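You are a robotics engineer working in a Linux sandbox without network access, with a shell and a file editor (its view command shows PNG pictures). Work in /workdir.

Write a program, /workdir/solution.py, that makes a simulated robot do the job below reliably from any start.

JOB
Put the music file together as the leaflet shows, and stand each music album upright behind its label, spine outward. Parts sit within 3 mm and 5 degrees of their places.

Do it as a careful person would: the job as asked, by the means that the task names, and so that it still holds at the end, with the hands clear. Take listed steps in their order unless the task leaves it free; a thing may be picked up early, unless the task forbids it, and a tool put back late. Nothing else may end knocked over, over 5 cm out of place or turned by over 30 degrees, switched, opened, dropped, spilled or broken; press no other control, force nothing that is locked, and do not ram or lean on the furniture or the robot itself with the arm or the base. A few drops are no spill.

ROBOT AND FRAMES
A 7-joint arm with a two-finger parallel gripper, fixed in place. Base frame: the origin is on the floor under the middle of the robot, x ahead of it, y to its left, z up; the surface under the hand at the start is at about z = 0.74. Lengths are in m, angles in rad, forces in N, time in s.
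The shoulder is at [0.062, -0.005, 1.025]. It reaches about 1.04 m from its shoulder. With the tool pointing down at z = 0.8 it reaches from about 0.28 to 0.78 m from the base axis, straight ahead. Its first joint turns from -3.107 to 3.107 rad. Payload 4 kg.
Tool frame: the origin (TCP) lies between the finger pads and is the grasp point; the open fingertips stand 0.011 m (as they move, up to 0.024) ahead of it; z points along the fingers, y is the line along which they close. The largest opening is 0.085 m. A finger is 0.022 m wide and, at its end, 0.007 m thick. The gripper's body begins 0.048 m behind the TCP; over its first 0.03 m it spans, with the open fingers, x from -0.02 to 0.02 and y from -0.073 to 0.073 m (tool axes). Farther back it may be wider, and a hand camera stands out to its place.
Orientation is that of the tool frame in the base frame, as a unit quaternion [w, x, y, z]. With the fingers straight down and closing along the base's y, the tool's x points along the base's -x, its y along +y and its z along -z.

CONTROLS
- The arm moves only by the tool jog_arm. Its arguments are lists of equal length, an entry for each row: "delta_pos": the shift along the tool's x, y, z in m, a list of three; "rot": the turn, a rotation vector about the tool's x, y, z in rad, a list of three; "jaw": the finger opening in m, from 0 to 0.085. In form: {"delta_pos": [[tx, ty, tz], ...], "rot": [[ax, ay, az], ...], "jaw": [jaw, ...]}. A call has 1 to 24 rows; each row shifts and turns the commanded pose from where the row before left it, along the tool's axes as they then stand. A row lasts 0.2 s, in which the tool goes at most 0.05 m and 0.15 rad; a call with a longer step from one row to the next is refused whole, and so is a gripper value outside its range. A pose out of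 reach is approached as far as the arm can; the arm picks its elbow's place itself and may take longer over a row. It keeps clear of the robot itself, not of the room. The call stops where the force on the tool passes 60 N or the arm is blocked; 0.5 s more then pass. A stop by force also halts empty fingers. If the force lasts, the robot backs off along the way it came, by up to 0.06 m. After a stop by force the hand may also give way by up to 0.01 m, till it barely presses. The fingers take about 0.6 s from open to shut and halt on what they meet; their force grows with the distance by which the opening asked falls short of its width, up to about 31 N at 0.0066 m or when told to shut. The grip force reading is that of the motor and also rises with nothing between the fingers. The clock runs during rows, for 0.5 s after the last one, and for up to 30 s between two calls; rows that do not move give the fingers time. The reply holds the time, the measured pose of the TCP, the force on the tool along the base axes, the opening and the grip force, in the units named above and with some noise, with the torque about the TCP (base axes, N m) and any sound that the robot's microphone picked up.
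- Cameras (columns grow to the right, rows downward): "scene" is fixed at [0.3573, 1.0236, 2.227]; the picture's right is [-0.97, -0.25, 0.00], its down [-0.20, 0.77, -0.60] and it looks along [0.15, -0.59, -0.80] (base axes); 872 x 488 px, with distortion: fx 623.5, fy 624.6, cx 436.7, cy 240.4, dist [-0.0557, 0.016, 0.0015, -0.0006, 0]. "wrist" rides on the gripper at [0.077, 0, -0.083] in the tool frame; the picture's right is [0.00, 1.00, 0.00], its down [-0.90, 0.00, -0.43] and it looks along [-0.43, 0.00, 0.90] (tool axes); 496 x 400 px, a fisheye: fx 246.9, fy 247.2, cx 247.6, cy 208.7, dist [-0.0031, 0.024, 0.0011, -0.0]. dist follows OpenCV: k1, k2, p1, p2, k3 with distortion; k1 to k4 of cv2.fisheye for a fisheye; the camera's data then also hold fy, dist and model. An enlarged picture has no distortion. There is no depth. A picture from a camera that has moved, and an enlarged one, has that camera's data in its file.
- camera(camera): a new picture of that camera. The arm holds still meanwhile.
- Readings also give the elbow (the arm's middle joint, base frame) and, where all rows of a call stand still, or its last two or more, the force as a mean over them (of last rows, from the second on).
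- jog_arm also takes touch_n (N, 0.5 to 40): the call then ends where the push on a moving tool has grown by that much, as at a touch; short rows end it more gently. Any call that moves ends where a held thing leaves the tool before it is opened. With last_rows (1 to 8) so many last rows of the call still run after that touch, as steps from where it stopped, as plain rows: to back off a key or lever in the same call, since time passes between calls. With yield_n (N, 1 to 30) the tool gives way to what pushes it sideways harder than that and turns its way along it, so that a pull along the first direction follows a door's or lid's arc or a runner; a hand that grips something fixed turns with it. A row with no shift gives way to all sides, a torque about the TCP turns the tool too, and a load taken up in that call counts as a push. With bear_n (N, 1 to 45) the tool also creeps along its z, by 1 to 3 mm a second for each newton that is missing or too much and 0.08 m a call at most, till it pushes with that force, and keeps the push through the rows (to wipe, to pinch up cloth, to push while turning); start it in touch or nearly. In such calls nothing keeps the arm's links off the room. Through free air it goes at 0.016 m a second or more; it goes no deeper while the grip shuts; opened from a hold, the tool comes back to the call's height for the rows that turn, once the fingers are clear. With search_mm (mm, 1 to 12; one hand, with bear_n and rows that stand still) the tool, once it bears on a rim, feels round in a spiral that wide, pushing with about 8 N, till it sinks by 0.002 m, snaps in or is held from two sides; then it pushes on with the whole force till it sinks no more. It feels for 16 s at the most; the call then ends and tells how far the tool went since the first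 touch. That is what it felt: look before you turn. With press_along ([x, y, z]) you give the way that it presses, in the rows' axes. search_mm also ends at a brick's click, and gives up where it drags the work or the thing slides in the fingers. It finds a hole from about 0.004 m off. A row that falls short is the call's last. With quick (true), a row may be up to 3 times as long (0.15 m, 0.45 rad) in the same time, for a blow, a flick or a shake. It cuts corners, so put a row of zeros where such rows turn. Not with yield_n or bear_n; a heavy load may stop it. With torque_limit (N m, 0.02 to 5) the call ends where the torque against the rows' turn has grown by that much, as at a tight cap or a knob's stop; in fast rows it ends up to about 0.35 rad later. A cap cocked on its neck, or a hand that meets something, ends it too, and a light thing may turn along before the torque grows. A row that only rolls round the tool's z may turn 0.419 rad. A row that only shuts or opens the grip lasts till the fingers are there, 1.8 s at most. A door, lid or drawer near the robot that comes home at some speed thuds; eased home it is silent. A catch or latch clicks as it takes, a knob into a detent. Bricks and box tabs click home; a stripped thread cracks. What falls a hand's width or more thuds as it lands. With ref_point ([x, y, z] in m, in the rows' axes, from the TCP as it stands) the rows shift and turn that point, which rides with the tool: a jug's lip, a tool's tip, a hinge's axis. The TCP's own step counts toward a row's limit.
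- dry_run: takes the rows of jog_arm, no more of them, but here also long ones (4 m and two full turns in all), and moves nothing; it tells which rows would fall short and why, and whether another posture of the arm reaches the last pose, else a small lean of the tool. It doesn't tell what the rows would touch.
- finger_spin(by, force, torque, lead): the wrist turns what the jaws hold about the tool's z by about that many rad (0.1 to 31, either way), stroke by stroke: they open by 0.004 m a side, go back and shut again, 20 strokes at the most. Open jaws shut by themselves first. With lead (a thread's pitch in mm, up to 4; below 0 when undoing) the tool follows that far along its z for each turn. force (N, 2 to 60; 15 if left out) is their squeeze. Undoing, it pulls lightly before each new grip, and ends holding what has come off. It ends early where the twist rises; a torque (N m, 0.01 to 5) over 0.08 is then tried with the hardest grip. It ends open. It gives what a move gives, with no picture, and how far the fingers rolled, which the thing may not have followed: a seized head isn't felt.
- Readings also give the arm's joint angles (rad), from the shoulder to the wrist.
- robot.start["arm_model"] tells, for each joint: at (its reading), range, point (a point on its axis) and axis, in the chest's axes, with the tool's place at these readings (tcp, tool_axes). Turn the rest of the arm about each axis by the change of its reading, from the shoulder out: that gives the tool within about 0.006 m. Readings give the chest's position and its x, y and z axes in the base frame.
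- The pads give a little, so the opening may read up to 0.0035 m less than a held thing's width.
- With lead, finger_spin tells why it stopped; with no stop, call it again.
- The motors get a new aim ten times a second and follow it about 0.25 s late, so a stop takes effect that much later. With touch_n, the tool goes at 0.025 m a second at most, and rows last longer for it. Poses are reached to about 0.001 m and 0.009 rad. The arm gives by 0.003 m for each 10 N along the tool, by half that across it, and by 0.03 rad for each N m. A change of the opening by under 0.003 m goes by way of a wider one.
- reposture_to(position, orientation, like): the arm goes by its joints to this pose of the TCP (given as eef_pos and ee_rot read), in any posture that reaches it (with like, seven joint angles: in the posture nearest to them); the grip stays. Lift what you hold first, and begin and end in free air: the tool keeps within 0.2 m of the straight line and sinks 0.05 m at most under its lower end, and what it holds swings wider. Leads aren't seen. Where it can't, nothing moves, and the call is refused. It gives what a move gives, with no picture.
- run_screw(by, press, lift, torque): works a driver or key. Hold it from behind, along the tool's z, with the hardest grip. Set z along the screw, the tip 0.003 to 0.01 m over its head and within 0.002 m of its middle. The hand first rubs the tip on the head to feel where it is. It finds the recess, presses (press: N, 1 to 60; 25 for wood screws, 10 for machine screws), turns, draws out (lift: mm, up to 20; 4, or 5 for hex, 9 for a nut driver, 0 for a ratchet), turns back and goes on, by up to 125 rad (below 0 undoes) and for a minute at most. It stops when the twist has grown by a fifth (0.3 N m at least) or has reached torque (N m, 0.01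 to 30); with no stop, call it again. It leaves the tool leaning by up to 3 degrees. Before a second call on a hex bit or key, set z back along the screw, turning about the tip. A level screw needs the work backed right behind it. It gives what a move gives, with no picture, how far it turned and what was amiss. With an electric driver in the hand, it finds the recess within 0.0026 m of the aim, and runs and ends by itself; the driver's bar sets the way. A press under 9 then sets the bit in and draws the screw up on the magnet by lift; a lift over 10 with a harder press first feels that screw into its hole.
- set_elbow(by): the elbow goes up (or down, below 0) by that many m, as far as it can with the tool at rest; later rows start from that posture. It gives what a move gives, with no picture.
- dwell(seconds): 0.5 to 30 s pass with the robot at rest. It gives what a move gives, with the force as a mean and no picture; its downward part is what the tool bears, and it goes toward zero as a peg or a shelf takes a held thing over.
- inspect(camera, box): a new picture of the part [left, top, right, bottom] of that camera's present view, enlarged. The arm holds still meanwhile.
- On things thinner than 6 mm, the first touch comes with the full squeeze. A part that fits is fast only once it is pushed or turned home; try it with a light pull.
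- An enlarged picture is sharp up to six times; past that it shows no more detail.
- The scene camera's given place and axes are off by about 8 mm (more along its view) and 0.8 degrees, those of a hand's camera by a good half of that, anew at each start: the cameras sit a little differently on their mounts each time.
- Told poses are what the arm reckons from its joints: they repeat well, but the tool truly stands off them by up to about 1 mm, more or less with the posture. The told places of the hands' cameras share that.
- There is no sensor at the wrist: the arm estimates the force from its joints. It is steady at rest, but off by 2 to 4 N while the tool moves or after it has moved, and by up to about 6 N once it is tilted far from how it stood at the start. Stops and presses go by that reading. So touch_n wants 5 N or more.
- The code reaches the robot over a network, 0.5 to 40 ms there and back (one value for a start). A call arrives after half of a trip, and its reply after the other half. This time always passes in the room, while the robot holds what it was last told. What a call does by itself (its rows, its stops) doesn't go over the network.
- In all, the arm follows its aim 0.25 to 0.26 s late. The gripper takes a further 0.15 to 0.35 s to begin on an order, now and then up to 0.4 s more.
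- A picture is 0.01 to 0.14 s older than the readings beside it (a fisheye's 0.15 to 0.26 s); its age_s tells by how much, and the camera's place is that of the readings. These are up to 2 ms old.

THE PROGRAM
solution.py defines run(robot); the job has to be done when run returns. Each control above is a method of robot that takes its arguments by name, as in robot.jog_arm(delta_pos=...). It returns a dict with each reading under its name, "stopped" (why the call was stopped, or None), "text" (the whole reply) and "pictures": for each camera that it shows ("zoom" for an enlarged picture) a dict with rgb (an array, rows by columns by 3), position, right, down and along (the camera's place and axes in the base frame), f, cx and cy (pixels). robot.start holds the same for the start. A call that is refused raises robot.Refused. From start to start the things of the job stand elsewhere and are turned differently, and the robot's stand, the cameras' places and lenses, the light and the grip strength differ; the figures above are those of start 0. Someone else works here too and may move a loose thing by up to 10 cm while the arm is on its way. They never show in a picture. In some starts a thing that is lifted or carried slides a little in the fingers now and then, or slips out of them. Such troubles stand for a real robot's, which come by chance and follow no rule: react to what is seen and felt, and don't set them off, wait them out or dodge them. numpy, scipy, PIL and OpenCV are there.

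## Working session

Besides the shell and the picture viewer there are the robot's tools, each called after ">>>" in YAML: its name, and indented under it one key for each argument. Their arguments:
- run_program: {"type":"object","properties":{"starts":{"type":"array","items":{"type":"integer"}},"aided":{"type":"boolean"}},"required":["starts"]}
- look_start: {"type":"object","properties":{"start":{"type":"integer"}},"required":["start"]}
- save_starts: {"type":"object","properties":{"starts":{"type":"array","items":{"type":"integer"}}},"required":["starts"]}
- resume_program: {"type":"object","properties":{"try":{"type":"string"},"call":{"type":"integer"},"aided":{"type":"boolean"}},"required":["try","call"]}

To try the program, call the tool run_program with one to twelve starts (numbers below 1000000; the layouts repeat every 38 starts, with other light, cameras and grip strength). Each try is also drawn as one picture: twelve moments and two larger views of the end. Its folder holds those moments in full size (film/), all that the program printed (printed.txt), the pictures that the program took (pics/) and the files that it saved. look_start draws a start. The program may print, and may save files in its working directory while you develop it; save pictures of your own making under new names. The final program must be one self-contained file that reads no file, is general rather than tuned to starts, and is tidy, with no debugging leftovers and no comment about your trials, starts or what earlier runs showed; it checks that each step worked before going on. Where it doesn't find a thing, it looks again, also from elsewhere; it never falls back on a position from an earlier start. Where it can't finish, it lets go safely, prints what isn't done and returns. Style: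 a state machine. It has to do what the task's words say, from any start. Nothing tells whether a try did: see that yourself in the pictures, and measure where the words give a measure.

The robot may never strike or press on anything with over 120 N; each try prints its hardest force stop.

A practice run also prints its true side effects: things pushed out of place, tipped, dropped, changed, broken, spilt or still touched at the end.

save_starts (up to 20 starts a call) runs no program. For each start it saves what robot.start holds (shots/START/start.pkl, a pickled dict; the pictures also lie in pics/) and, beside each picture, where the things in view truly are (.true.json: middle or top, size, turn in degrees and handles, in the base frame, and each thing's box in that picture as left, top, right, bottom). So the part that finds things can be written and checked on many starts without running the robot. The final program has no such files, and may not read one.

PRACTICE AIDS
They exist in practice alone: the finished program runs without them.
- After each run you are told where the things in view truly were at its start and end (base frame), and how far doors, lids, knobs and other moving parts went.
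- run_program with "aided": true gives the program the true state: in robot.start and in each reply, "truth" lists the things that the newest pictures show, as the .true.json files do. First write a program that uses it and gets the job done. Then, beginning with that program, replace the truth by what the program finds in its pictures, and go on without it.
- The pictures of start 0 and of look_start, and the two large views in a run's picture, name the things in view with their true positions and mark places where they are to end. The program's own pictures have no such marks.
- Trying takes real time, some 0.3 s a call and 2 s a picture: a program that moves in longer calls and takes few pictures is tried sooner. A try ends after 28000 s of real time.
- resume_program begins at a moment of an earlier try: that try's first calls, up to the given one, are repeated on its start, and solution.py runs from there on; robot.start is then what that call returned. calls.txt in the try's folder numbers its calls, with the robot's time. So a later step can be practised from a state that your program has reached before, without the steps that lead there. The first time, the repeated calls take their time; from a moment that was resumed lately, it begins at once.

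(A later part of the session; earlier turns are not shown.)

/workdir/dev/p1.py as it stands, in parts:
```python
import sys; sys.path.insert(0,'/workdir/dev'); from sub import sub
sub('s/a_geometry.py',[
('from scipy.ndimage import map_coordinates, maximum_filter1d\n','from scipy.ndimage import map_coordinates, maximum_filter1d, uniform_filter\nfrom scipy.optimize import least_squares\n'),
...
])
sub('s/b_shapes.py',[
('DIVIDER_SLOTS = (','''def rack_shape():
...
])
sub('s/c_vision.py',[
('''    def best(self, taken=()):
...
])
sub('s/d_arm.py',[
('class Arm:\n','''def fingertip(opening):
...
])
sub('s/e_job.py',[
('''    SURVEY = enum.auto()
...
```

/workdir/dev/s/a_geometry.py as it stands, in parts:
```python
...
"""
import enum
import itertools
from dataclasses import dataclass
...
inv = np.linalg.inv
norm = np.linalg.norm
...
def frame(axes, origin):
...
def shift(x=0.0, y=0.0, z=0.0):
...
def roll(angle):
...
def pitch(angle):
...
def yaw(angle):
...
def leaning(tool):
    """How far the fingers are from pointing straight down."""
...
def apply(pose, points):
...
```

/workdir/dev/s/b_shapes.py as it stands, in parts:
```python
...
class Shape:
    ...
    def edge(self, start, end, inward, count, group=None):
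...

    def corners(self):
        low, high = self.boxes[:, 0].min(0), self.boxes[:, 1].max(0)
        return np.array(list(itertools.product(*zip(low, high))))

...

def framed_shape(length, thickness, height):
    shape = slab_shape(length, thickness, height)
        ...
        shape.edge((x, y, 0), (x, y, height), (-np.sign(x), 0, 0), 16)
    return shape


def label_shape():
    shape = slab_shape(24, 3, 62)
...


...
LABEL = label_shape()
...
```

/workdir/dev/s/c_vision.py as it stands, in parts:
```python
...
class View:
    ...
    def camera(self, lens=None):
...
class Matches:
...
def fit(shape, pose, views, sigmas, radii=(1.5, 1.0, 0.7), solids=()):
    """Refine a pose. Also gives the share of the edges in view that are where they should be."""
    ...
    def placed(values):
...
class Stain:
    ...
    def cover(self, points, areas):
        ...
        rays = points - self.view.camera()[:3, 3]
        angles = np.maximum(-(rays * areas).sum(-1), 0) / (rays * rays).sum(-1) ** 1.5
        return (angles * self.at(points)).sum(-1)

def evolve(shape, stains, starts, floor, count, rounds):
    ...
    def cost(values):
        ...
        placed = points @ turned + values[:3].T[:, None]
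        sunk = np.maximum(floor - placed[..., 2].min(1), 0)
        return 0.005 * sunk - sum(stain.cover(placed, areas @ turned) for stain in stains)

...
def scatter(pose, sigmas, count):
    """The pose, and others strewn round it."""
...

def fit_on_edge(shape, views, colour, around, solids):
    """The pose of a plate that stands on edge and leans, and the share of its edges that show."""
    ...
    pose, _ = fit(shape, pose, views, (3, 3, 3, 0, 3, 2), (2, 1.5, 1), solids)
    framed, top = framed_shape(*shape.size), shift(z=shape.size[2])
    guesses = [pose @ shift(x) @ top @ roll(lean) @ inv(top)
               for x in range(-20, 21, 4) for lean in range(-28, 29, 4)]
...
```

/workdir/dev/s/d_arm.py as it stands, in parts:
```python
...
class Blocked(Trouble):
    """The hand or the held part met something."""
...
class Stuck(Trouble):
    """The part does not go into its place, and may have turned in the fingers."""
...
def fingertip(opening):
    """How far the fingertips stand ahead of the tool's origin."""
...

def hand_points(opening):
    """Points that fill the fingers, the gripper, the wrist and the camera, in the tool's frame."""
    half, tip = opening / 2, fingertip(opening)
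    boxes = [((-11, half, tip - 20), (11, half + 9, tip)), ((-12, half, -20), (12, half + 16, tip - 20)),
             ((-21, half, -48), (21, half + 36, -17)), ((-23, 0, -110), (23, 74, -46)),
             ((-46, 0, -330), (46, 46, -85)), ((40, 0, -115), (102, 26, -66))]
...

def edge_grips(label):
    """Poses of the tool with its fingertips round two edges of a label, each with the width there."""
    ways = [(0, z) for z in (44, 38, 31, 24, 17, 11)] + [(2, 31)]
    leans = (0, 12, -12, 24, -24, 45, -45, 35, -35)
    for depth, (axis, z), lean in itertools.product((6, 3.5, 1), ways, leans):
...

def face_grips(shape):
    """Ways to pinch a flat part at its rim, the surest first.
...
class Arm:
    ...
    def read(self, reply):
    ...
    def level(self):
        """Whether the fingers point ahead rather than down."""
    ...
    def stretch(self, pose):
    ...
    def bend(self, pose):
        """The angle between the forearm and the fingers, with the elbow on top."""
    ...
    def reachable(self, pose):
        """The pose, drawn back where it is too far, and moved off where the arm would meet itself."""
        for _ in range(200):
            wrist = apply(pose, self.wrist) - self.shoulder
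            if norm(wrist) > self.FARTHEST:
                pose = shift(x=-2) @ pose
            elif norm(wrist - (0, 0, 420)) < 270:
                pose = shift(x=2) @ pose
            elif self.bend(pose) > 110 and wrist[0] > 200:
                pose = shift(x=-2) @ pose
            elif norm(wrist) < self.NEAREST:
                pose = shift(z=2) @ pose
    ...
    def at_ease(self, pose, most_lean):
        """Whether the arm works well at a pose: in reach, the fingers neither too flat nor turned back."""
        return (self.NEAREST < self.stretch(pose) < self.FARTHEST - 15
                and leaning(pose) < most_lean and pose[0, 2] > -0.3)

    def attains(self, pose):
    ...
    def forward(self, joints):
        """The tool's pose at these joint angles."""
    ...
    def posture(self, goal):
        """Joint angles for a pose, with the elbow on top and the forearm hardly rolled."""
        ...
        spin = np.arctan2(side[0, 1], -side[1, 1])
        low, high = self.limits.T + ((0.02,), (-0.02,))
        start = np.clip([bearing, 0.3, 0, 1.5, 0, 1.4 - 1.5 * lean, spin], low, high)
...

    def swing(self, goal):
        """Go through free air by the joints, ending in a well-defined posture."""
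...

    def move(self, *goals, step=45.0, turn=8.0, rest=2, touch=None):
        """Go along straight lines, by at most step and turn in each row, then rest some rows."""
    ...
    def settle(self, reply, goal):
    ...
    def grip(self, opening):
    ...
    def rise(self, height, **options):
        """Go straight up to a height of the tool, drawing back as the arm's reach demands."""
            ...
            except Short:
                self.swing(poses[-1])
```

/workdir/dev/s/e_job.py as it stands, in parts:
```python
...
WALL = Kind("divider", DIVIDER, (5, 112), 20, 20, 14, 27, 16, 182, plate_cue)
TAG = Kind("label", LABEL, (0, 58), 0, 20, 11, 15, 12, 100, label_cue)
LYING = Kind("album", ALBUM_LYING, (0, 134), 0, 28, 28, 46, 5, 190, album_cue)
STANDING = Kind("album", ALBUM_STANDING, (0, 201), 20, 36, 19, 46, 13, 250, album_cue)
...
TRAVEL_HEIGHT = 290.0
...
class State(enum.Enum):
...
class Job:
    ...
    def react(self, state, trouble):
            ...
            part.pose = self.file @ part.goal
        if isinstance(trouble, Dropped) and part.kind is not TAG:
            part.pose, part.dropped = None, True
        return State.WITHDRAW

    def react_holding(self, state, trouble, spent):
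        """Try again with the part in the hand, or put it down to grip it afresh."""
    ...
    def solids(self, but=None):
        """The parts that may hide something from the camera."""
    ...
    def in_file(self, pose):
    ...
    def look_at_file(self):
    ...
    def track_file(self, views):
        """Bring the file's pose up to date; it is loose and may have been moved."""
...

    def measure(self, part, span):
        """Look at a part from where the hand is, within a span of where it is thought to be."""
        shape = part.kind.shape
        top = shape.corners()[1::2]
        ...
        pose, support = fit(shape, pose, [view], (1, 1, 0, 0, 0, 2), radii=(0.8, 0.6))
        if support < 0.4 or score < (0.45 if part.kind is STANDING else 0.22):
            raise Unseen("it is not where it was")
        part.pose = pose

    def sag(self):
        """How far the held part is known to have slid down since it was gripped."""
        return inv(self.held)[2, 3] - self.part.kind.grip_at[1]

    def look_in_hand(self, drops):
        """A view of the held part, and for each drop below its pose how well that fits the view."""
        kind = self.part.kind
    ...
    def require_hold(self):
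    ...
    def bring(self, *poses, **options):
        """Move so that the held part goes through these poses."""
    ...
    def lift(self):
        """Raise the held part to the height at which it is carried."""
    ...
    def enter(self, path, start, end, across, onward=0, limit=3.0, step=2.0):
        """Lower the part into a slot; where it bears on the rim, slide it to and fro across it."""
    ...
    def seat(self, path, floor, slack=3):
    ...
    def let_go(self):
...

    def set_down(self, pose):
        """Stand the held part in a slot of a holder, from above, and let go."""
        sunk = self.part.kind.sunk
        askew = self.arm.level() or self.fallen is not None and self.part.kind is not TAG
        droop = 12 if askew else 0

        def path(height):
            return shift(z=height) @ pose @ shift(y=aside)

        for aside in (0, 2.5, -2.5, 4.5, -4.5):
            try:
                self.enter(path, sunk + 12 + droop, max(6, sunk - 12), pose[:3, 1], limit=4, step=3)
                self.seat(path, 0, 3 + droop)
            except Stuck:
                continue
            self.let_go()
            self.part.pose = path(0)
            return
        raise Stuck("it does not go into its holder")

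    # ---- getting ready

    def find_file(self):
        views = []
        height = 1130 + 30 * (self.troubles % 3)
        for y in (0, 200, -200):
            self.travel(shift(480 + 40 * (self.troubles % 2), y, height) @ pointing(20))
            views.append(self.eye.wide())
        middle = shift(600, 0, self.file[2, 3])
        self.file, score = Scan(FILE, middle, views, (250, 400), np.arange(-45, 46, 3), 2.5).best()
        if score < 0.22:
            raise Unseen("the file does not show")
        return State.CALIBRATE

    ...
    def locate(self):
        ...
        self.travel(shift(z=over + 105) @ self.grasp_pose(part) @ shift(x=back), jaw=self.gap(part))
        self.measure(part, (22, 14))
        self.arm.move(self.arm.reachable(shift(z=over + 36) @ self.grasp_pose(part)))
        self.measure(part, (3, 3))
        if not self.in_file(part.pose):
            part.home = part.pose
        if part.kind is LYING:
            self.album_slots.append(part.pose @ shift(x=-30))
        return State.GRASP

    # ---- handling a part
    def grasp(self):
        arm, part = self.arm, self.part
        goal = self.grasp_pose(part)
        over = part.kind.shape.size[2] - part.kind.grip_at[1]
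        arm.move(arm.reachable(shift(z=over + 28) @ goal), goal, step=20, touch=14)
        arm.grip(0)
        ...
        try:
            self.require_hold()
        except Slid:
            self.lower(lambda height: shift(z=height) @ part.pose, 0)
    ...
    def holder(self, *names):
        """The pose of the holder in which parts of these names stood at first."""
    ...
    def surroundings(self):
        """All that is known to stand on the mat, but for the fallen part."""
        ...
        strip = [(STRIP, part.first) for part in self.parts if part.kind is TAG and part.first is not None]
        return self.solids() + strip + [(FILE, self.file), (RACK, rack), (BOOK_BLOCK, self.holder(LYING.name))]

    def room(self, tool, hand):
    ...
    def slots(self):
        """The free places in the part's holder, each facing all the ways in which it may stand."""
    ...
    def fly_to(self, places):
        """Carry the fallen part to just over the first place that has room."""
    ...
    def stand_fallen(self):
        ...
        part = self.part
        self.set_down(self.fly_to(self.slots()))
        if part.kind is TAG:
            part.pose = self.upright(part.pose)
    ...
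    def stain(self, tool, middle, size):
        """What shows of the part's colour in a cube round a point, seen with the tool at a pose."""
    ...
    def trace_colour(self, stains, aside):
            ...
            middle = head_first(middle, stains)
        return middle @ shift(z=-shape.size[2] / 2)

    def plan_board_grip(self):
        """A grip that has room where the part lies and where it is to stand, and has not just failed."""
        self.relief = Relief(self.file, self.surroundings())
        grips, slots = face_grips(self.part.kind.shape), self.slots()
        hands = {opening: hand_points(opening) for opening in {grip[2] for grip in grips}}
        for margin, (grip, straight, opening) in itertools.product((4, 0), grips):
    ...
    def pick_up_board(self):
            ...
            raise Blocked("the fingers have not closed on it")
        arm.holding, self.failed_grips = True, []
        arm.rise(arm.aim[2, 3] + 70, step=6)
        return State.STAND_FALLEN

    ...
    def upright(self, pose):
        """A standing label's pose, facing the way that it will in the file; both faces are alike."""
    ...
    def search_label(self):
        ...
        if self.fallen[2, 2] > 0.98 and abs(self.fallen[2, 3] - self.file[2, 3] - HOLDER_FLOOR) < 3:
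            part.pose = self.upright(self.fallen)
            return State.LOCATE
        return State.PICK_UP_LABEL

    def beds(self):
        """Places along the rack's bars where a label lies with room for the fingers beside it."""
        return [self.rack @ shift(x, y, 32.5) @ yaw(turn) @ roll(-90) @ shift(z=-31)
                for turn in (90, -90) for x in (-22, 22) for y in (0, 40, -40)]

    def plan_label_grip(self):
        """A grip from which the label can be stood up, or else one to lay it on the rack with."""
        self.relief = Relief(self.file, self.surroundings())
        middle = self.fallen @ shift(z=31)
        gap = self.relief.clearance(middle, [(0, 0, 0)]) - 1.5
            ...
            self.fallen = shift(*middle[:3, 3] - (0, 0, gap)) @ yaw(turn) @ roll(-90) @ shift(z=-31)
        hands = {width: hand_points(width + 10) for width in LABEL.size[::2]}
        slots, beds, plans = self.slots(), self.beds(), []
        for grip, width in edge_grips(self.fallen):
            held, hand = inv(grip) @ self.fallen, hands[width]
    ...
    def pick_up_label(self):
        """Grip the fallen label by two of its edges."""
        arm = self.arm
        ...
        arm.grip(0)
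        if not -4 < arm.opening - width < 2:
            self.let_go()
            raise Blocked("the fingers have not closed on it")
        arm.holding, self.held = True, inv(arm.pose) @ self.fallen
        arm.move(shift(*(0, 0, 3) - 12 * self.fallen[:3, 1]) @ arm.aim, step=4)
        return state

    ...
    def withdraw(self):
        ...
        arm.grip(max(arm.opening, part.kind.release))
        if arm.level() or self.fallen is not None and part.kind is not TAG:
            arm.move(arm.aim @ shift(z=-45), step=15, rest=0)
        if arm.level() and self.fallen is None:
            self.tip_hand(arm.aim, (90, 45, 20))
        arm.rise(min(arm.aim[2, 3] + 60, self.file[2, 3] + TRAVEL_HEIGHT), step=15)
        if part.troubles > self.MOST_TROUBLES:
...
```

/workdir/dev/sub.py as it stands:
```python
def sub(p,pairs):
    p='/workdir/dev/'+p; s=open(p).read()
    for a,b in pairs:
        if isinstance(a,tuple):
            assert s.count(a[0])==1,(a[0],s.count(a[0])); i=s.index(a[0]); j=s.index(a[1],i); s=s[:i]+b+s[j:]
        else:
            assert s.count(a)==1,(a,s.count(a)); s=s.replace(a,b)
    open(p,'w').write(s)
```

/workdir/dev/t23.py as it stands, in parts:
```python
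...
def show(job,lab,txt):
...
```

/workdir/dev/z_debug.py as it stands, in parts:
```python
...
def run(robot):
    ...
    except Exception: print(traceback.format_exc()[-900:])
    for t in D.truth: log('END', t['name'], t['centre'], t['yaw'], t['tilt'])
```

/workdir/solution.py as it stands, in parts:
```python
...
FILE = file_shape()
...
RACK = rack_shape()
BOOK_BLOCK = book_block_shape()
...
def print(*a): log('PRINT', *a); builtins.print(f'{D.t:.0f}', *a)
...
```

```bash
cd /workdir/dev; cp -r s s036; cat > p40.py <<'EOF'
from sub import sub
sub('s/a_geometry.py',[("import enum\n","import contextlib\nimport copy\nimport enum\n")])
sub('s/b_shapes.py',[
(("def framed_shape(","def label_shape"),""),
('''    def corners(self):
''','''    def framed(self):
        """A flat part with samples on its front, rear and bottom edges as well."""
        shape, (x, y, _) = copy.deepcopy(self), self.size / 2
        front, rear = self.boxes[0, 1, 2], self.size[2]
        for side in (-y, y):
            shape.edge((-x, side, 0), (-x, side, front), (1, 0, 0), int(front / 10))
            shape.edge((x, side, 0), (x, side, rear), (-1, 0, 0), int(rear / 10))
            shape.edge((-x, side, 0), (x, side, 0), (0, 0, 1), 14)
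        return shape

    def corners(self):
''')])
sub('s/c_vision.py',[
("        angles = np.maximum(-(rays * areas).sum(-1), 0) / (rays * rays).sum(-1) ** 1.5\n",
 "        angles = np.maximum(-(rays * areas).sum(-1), 0) / np.maximum(norm(rays, axis=-1), 150) ** 3\n"),
('''        sunk = np.maximum(floor - placed[..., 2].min(1), 0)
        return 0.005 * sunk - sum(''','''        lowest = placed[..., 2].min(1) - floor
        adrift = abs(lowest - np.clip(lowest, 0, 165))
        return 0.005 * adrift - sum('''),
("    framed, top = framed_shape(*shape.size), shift(z=shape.size[2])\n","    framed, top = shape.framed(), shift(z=shape.size[2])\n"),
('''def fit_on_edge(''','''def fit_frame(shape, views, middle, solids):
    """The pose of a flat part, given roughly that of its middle, and the share of its edges that show."""
    framed, foot = shape.framed(), shift(z=-shape.size[2] / 2)
    return max((fit(framed, guess @ foot, views, [3] * 6, (3, 2, 1.2), solids)
                for guess in scatter(middle, (3, 3, 3, 3, 2, 2), 15)), key=lambda found: found[1])


def fit_on_edge(''')])
sub('s/d_arm.py',[
('''def hand_points(opening):
    """Points that fill the fingers, the gripper, the wrist and the camera, in the tool's frame."""
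    half, tip = opening / 2, fingertip(opening)
    boxes = [((-11, half, tip - 20), (11, half + 9, tip)), ((-12, half, -20), (12, half + 16, tip - 20)),
''','''def hand_points(opening, gap=False):
    """Points that fill the fingers, maybe the gap too, the gripper, the wrist and the camera."""
    half, tip = opening / 2, fingertip(opening)
    inner = 0 if gap else half
    boxes = [((-11, inner, tip - 20), (11, half + 9, tip)), ((-12, inner, -20), (12, half + 16, tip - 20)),
'''),
('''def edge_grips(label):
    """Poses of the tool with its fingertips round two edges of a label, each with the width there."""
    ways = [(0, z) for z in (44, 38, 31, 24, 17, 11)] + [(2, 31)]
''','''def label_grips(label):
    """Poses of the tool with its fingertips round a fallen label, each with the width there."""
    ways = [(0, z) for z in (44, 38, 31, 24, 17, 11)] + [(2, 31)] + [(1, z) for z in (44, 31, 17)]
'''),
("def face_grips(shape):","def board_grips(shape):"),
('''            elif self.bend(pose) > 110 and wrist[0] > 200:
                pose = shift(x=-2) @ pose
''','''            elif self.bend(pose) > 110:
                out = norm(wrist[:2])
                pose = (shift(*wrist[:2] * -2 / out) if out > 280 else shift(z=-2)) @ pose
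'''),
('''        return (self.NEAREST < self.stretch(pose) < self.FARTHEST - 15
                and leaning(pose) < most_lean and pose[0, 2] > -0.3)
''','''        wrist = apply(pose, self.wrist) - self.shoulder
        return (norm(wrist[:2]) > 250 and self.NEAREST < norm(wrist) < self.FARTHEST - 15
                and leaning(pose) < most_lean and pose[0, 2] > -0.3)
'''),
("self.limits.T + ((0.02,), (-0.02,))","self.limits.T + ((0.04,), (-0.04,))"),
(("    def swing(self, goal):","    def move("),'''    def reposture(self, goal, joints):
        x, y, z, w = Rotation.from_matrix(goal[:3, :3]).as_quat()
        reply = self.robot.reposture_to(position=(goal[:3, 3] / 1000).tolist(),
                                        orientation=[w, x, y, z], like=joints.tolist())
        self.settle(self.read(reply), goal)

    def swing(self, goal):
        """Go through free air by the joints, in one go or in two; failing that, in a straight line."""
        joints = self.posture(goal)
        between = (self.joints + joints) / 2
        halfway = self.forward(between)
        halfway[2, 3] = max(halfway[2, 3], min(goal[2, 3], self.aim[2, 3]))
        for legs in ([(goal, joints)], [(halfway, between), (goal, joints)]):
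            with contextlib.suppress(self.robot.Refused):
                for leg in legs:
                    self.reposture(*leg)
                return
        self.move(goal)

'''),
("                self.swing(poses[-1])\n","                self.swing(self.forward(self.posture(poses[-1])))\n"),
])
sub('s/e_job.py',[
('''        if isinstance(trouble, Dropped) and part.kind is not TAG:
            part.pose, part.dropped = None, True
        return State.WITHDRAW
''','''        part.dropped |= isinstance(trouble, Dropped)
        if part.kind is TAG:
            lost = state is State.GRASP and isinstance(trouble, Blocked)
        else:
            lost = isinstance(trouble, Dropped) or state is State.GRASP and part.troubles % 2 == 0
        if lost:
            part.pose = None
        return State.WITHDRAW
'''),
('''    def measure(self, part, span):
        """Look at a part from where the hand is, within a span of where it is thought to be."""
''','''    def measure(self, part, span, least=0.22):
        """Look at a part from where the hand is, within a span of where it is thought to be."""
'''),
("(0.45 if part.kind is STANDING else 0.22)","(0.45 if part.kind is STANDING else least)"),
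('''        self.measure(part, (22, 14))
''','''        doubtful = part.kind is TAG and part.dropped and not self.in_file(part.pose)
        self.measure(part, (22, 14), 0.56 if doubtful else 0.22)
'''),
('''        if not self.in_file(part.pose):
            part.home = part.pose
''','''        if not self.in_file(part.pose):
            part.home = part.pose
        elif part.kind is STANDING and self.seated(part):
            part.done = True
            return State.CHOOSE
'''),
('''        part.pose = pose
        along, across, up = abs((inv(goal) @ pose)[:3, 3])
        part.done = along < 3 and across < 4.5 and up < 3
''','''        part.pose = pose
        part.done = self.seated(part)

    def seated(self, part):
        """Whether a part's foot is in its place; its top may lean across within the slot's play."""
        along, across, up = abs((inv(self.file @ part.goal) @ part.pose)[:3, 3])
        return along < 3 and across < 4.5 and up < 3
'''),
(("    def set_down(self, pose):","    # ---- getting ready"),'''    def set_down(self, pose):
        """Stand the held part in a slot of a holder, from above, and let go."""
        sunk, droop = self.part.kind.sunk, 12 if self.arm.level() else 0

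        def path(height):
            return shift(z=height) @ pose @ shift(y=aside)

        for aside in (0, 2.5, -2.5, 4.5, -4.5):
            with contextlib.suppress(Stuck):
                self.enter(path, sunk + 12 + droop, max(6, sunk - 12), pose[:3, 1], limit=4, step=3)
                self.seat(path, 0, 3 + droop)
                self.let_go()
                self.part.pose = path(0)
                return
        raise Stuck("it does not go into its holder")

    def ease_down(self, pose):
        """The same for a board that may hang askew; it swivels level in the fingers as it bears."""
        sunk = self.part.kind.sunk
        rack_gaps = () if self.part.kind is STANDING else (20, -20)
        for aside in (0, 1.5, -1.5, 3, -3, 4.5, -4.5, *rack_gaps):
            place = pose @ shift(y=aside)
            self.bring(shift(z=sunk + 40) @ place, step=20)
            with contextlib.suppress(Blocked):
                self.bring(shift(z=-4) @ place, touch=10)
            if (self.arm.pose @ self.held - place)[2, 3] < sunk - 8:
                self.let_go()
                self.part.pose = None if aside in rack_gaps else place
                return
            self.arm.rise(self.arm.aim[2, 3] + 20, rest=0)
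        raise Stuck("it does not go into its holder")

'''),
(('''        arm, part = self.arm, self.part
        height = part.kind.carried
        self.lift()
''',"        self.require_hold()\n        return State.INSERT"),'''        def above(x, y):
            return self.file @ shift(x, y - goal[1, 3], kind.carried - goal[2, 3]) @ goal @ inv(self.held)

        arm, kind, goal = self.arm, self.part.kind, self.part.goal
        self.lift()
        aside = (inv(self.file) @ arm.aim)[1, 3]
        if kind in (WALL, STANDING) and abs(aside) > 130:
            arm.move(arm.reachable(above(-55, np.sign(aside) * 110)), step=35, rest=0)
        for _ in range(3):
            back = {TAG: -25, STANDING: -110}.get(kind, -30)
            arm.move(arm.reachable(above(back, goal[1, 3])), step=35)
            if self.track_file([self.look_at_file()]) < 8:
                break
'''),
(('''        self.set_down(self.fly_to(self.slots()))
''',"        return State.WITHDRAW\n\n    # ---- a fallen panel"),'''        place = self.fly_to(self.slots())
        if part.kind is TAG:
            self.set_down(place)
            part.pose, part.dropped = self.upright(part.pose), False
        else:
            self.ease_down(place)
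            if part.pose is not None and part.pose[0, 0] < 0:
                part.pose = part.pose @ yaw(180)
'''),
('''        return middle @ shift(z=-shape.size[2] / 2)

    def plan_board_grip''','''        pose, support = fit_frame(shape, [stain.view for stain in stains], middle, self.surroundings())
        return pose if support > 0.64 else middle @ shift(z=-shape.size[2] / 2)

    def plan_board_grip'''),
("face_grips(self.part","board_grips(self.part"),
("{opening: hand_points(opening) for opening","{opening: hand_points(opening, gap=True) for opening"),
(("        arm.holding, self.failed_grips = True, []\n","        return State.STAND_FALLEN"),'''        arm.holding, height = True, arm.aim[2, 3]
        arm.rise(height + 35, step=6)
        if arm.opening > thickness + 2.5:
            with contextlib.suppress(Blocked):
                arm.move(grip, touch=14)
            arm.grip(opening)
            raise Blocked("the fingers have closed on more than the part")
        self.failed_grips.clear()
        arm.rise(height + 70, step=6)
'''),
('''            part.pose = self.upright(self.fallen)
            return State.LOCATE
''','''            part.pose, part.dropped = self.upright(self.fallen), False
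            return State.LOCATE
'''),
(("    def beds(self):","    def plan_label_grip"),'''    def beds(self):
        """Places to lay a label: along the rack's bars, or tipped on the mat so that it falls flat."""
        on_rack = [self.rack @ shift(x, y, 32.5) @ yaw(turn) @ roll(-90)
                   for turn in (90, -90) for x in (-22, 22) for y in (0, 40, -40)]
        on_mat = [self.file @ shift(-132, y, 11.5) @ yaw(turn) @ pitch(side) @ yaw(tip)
                  for y in (0, 50) for turn in (0, 180) for side in (90, -90) for tip in (25, -25)]
        return [bed @ shift(z=-31) for bed in on_rack + on_mat]

'''),
("or else one to lay it on the rack with","or else one to lay it better with"),
("for width in LABEL.size[::2]}","for width in LABEL.size}"),
("in edge_grips(self.fallen)","in label_grips(self.fallen)"),
('''        """Grip the fallen label by two of its edges."""''','''        """Grip the fallen label by two of its edges or, if it lies on one, by its faces."""'''),
("        if not -4 < arm.opening - width < 2:\n","        if not max(1.2, width - 4) < arm.opening < width + 2:\n"),
('''        arm.move(shift(*(0, 0, 3) - 12 * self.fallen[:3, 1]) @ arm.aim, step=4)
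''','''        face = -self.fallen[:3, 1]
        arm.move(shift(*(0, 0, 3) + 12 * face if face[2] > 0.4 else (0, 0, 15)) @ arm.aim, step=4)
'''),
('''        if arm.level() or self.fallen is not None and part.kind is not TAG:
            arm.move(arm.aim @ shift(z=-45), step=15, rest=0)
''','''        if (arm.level() or self.fallen is not None) and arm.aim[2, 3] < height:
            with contextlib.suppress(Short):
                arm.move(arm.aim @ shift(z=-45), step=15, rest=0)
'''),
('''        arm, part = self.arm, self.part
        arm.grip(max(arm.opening, part.kind.release))
''','''        arm, part, height = self.arm, self.part, self.file[2, 3] + TRAVEL_HEIGHT
        arm.grip(max(arm.opening, part.kind.release))
'''),
("min(arm.aim[2, 3] + 60, self.file[2, 3] + TRAVEL_HEIGHT)","min(arm.aim[2, 3] + 60, height)"),
])
EOF
python3 p40.py && sed -i "s/t\['yaw'\], t\['tilt'\])$/t.get('yaw'), t.get('tilt'))/" z_debug.py && tail -1 z_debug.py && ./build.sh final && awk 'length>110{print FILENAME": "FNR": "length}' s/*.py; python3 -m pyflakes ../solution.py
```

```text
    for t in D.truth: log('END', t['name'], t['centre'], t.get('yaw'), t.get('tilt'))
2033 solution.py
s/e_job.py: 722: 111
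python3.13: No module named pyflakes
```

```bash
cd /workdir/dev; python3 - <<'EOF'
from sub import sub
sub('s/e_job.py',[('''        return self.solids() + strip + [(FILE, self.file), (RACK, rack), (BOOK_BLOCK, self.holder(LYING.name))]
''','''        block = self.holder(LYING.name)
        return self.solids() + strip + [(FILE, self.file), (RACK, rack), (BOOK_BLOCK, block)]
''')])
EOF
cat > lint.py <<'EOF'
import ast,re,builtins
s=open('/workdir/solution.py').read(); t=ast.parse(s)
defs=set()
for n in ast.walk(t):
    if isinstance(n,(ast.FunctionDef,ast.ClassDef)): defs.add(n.name)
    elif isinstance(n,ast.Name) and isinstance(n.ctx,ast.Store): defs.add(n.id)
    elif isinstance(n,ast.arg): defs.add(n.arg)
    elif isinstance(n,ast.alias): defs.add((n.asname or n.name).split('.')[0])
    elif isinstance(n,ast.ExceptHandler) and n.name: defs.add(n.name)
print('undefined',{n.id for n in ast.walk(t) if isinstance(n,ast.Name) and n.id not in defs and not hasattr(builtins,n.id)})
print('once',[d for d in defs if len(re.findall(r'\b'+d+r'\b',s))==1 and d.upper() not in s])
for f in ast.walk(t):
    if isinstance(f,ast.FunctionDef):
        st={n.id for n in ast.walk(f) if isinstance(n,ast.Name) and isinstance(n.ctx,ast.Store)}; ld={n.id for n in ast.walk(f) if isinstance(n,ast.Name) and isinstance(n.ctx,ast.Load)}
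        if st-ld-{'_'}: print('unused',f.name,st-ld-{'_'})
attrs={n.attr for n in ast.walk(t) if isinstance(n,ast.Attribute) and isinstance(n.value,ast.Name) and n.value.id in('self','arm','part') and isinstance(n.ctx,ast.Load)}
sto={n.attr for n in ast.walk(t) if isinstance(n,ast.Attribute) and isinstance(n.ctx,ast.Store)}
print('attrs',attrs-sto-defs)
print('long',[i+1 for i,l in enumerate(s.split('\n')) if len(l)>110])
EOF
./build.sh final; python3 lint.py; ./build.sh
```

```text
2034 solution.py
undefined set()
once []
attrs set()
long []
2178 solution.py
```

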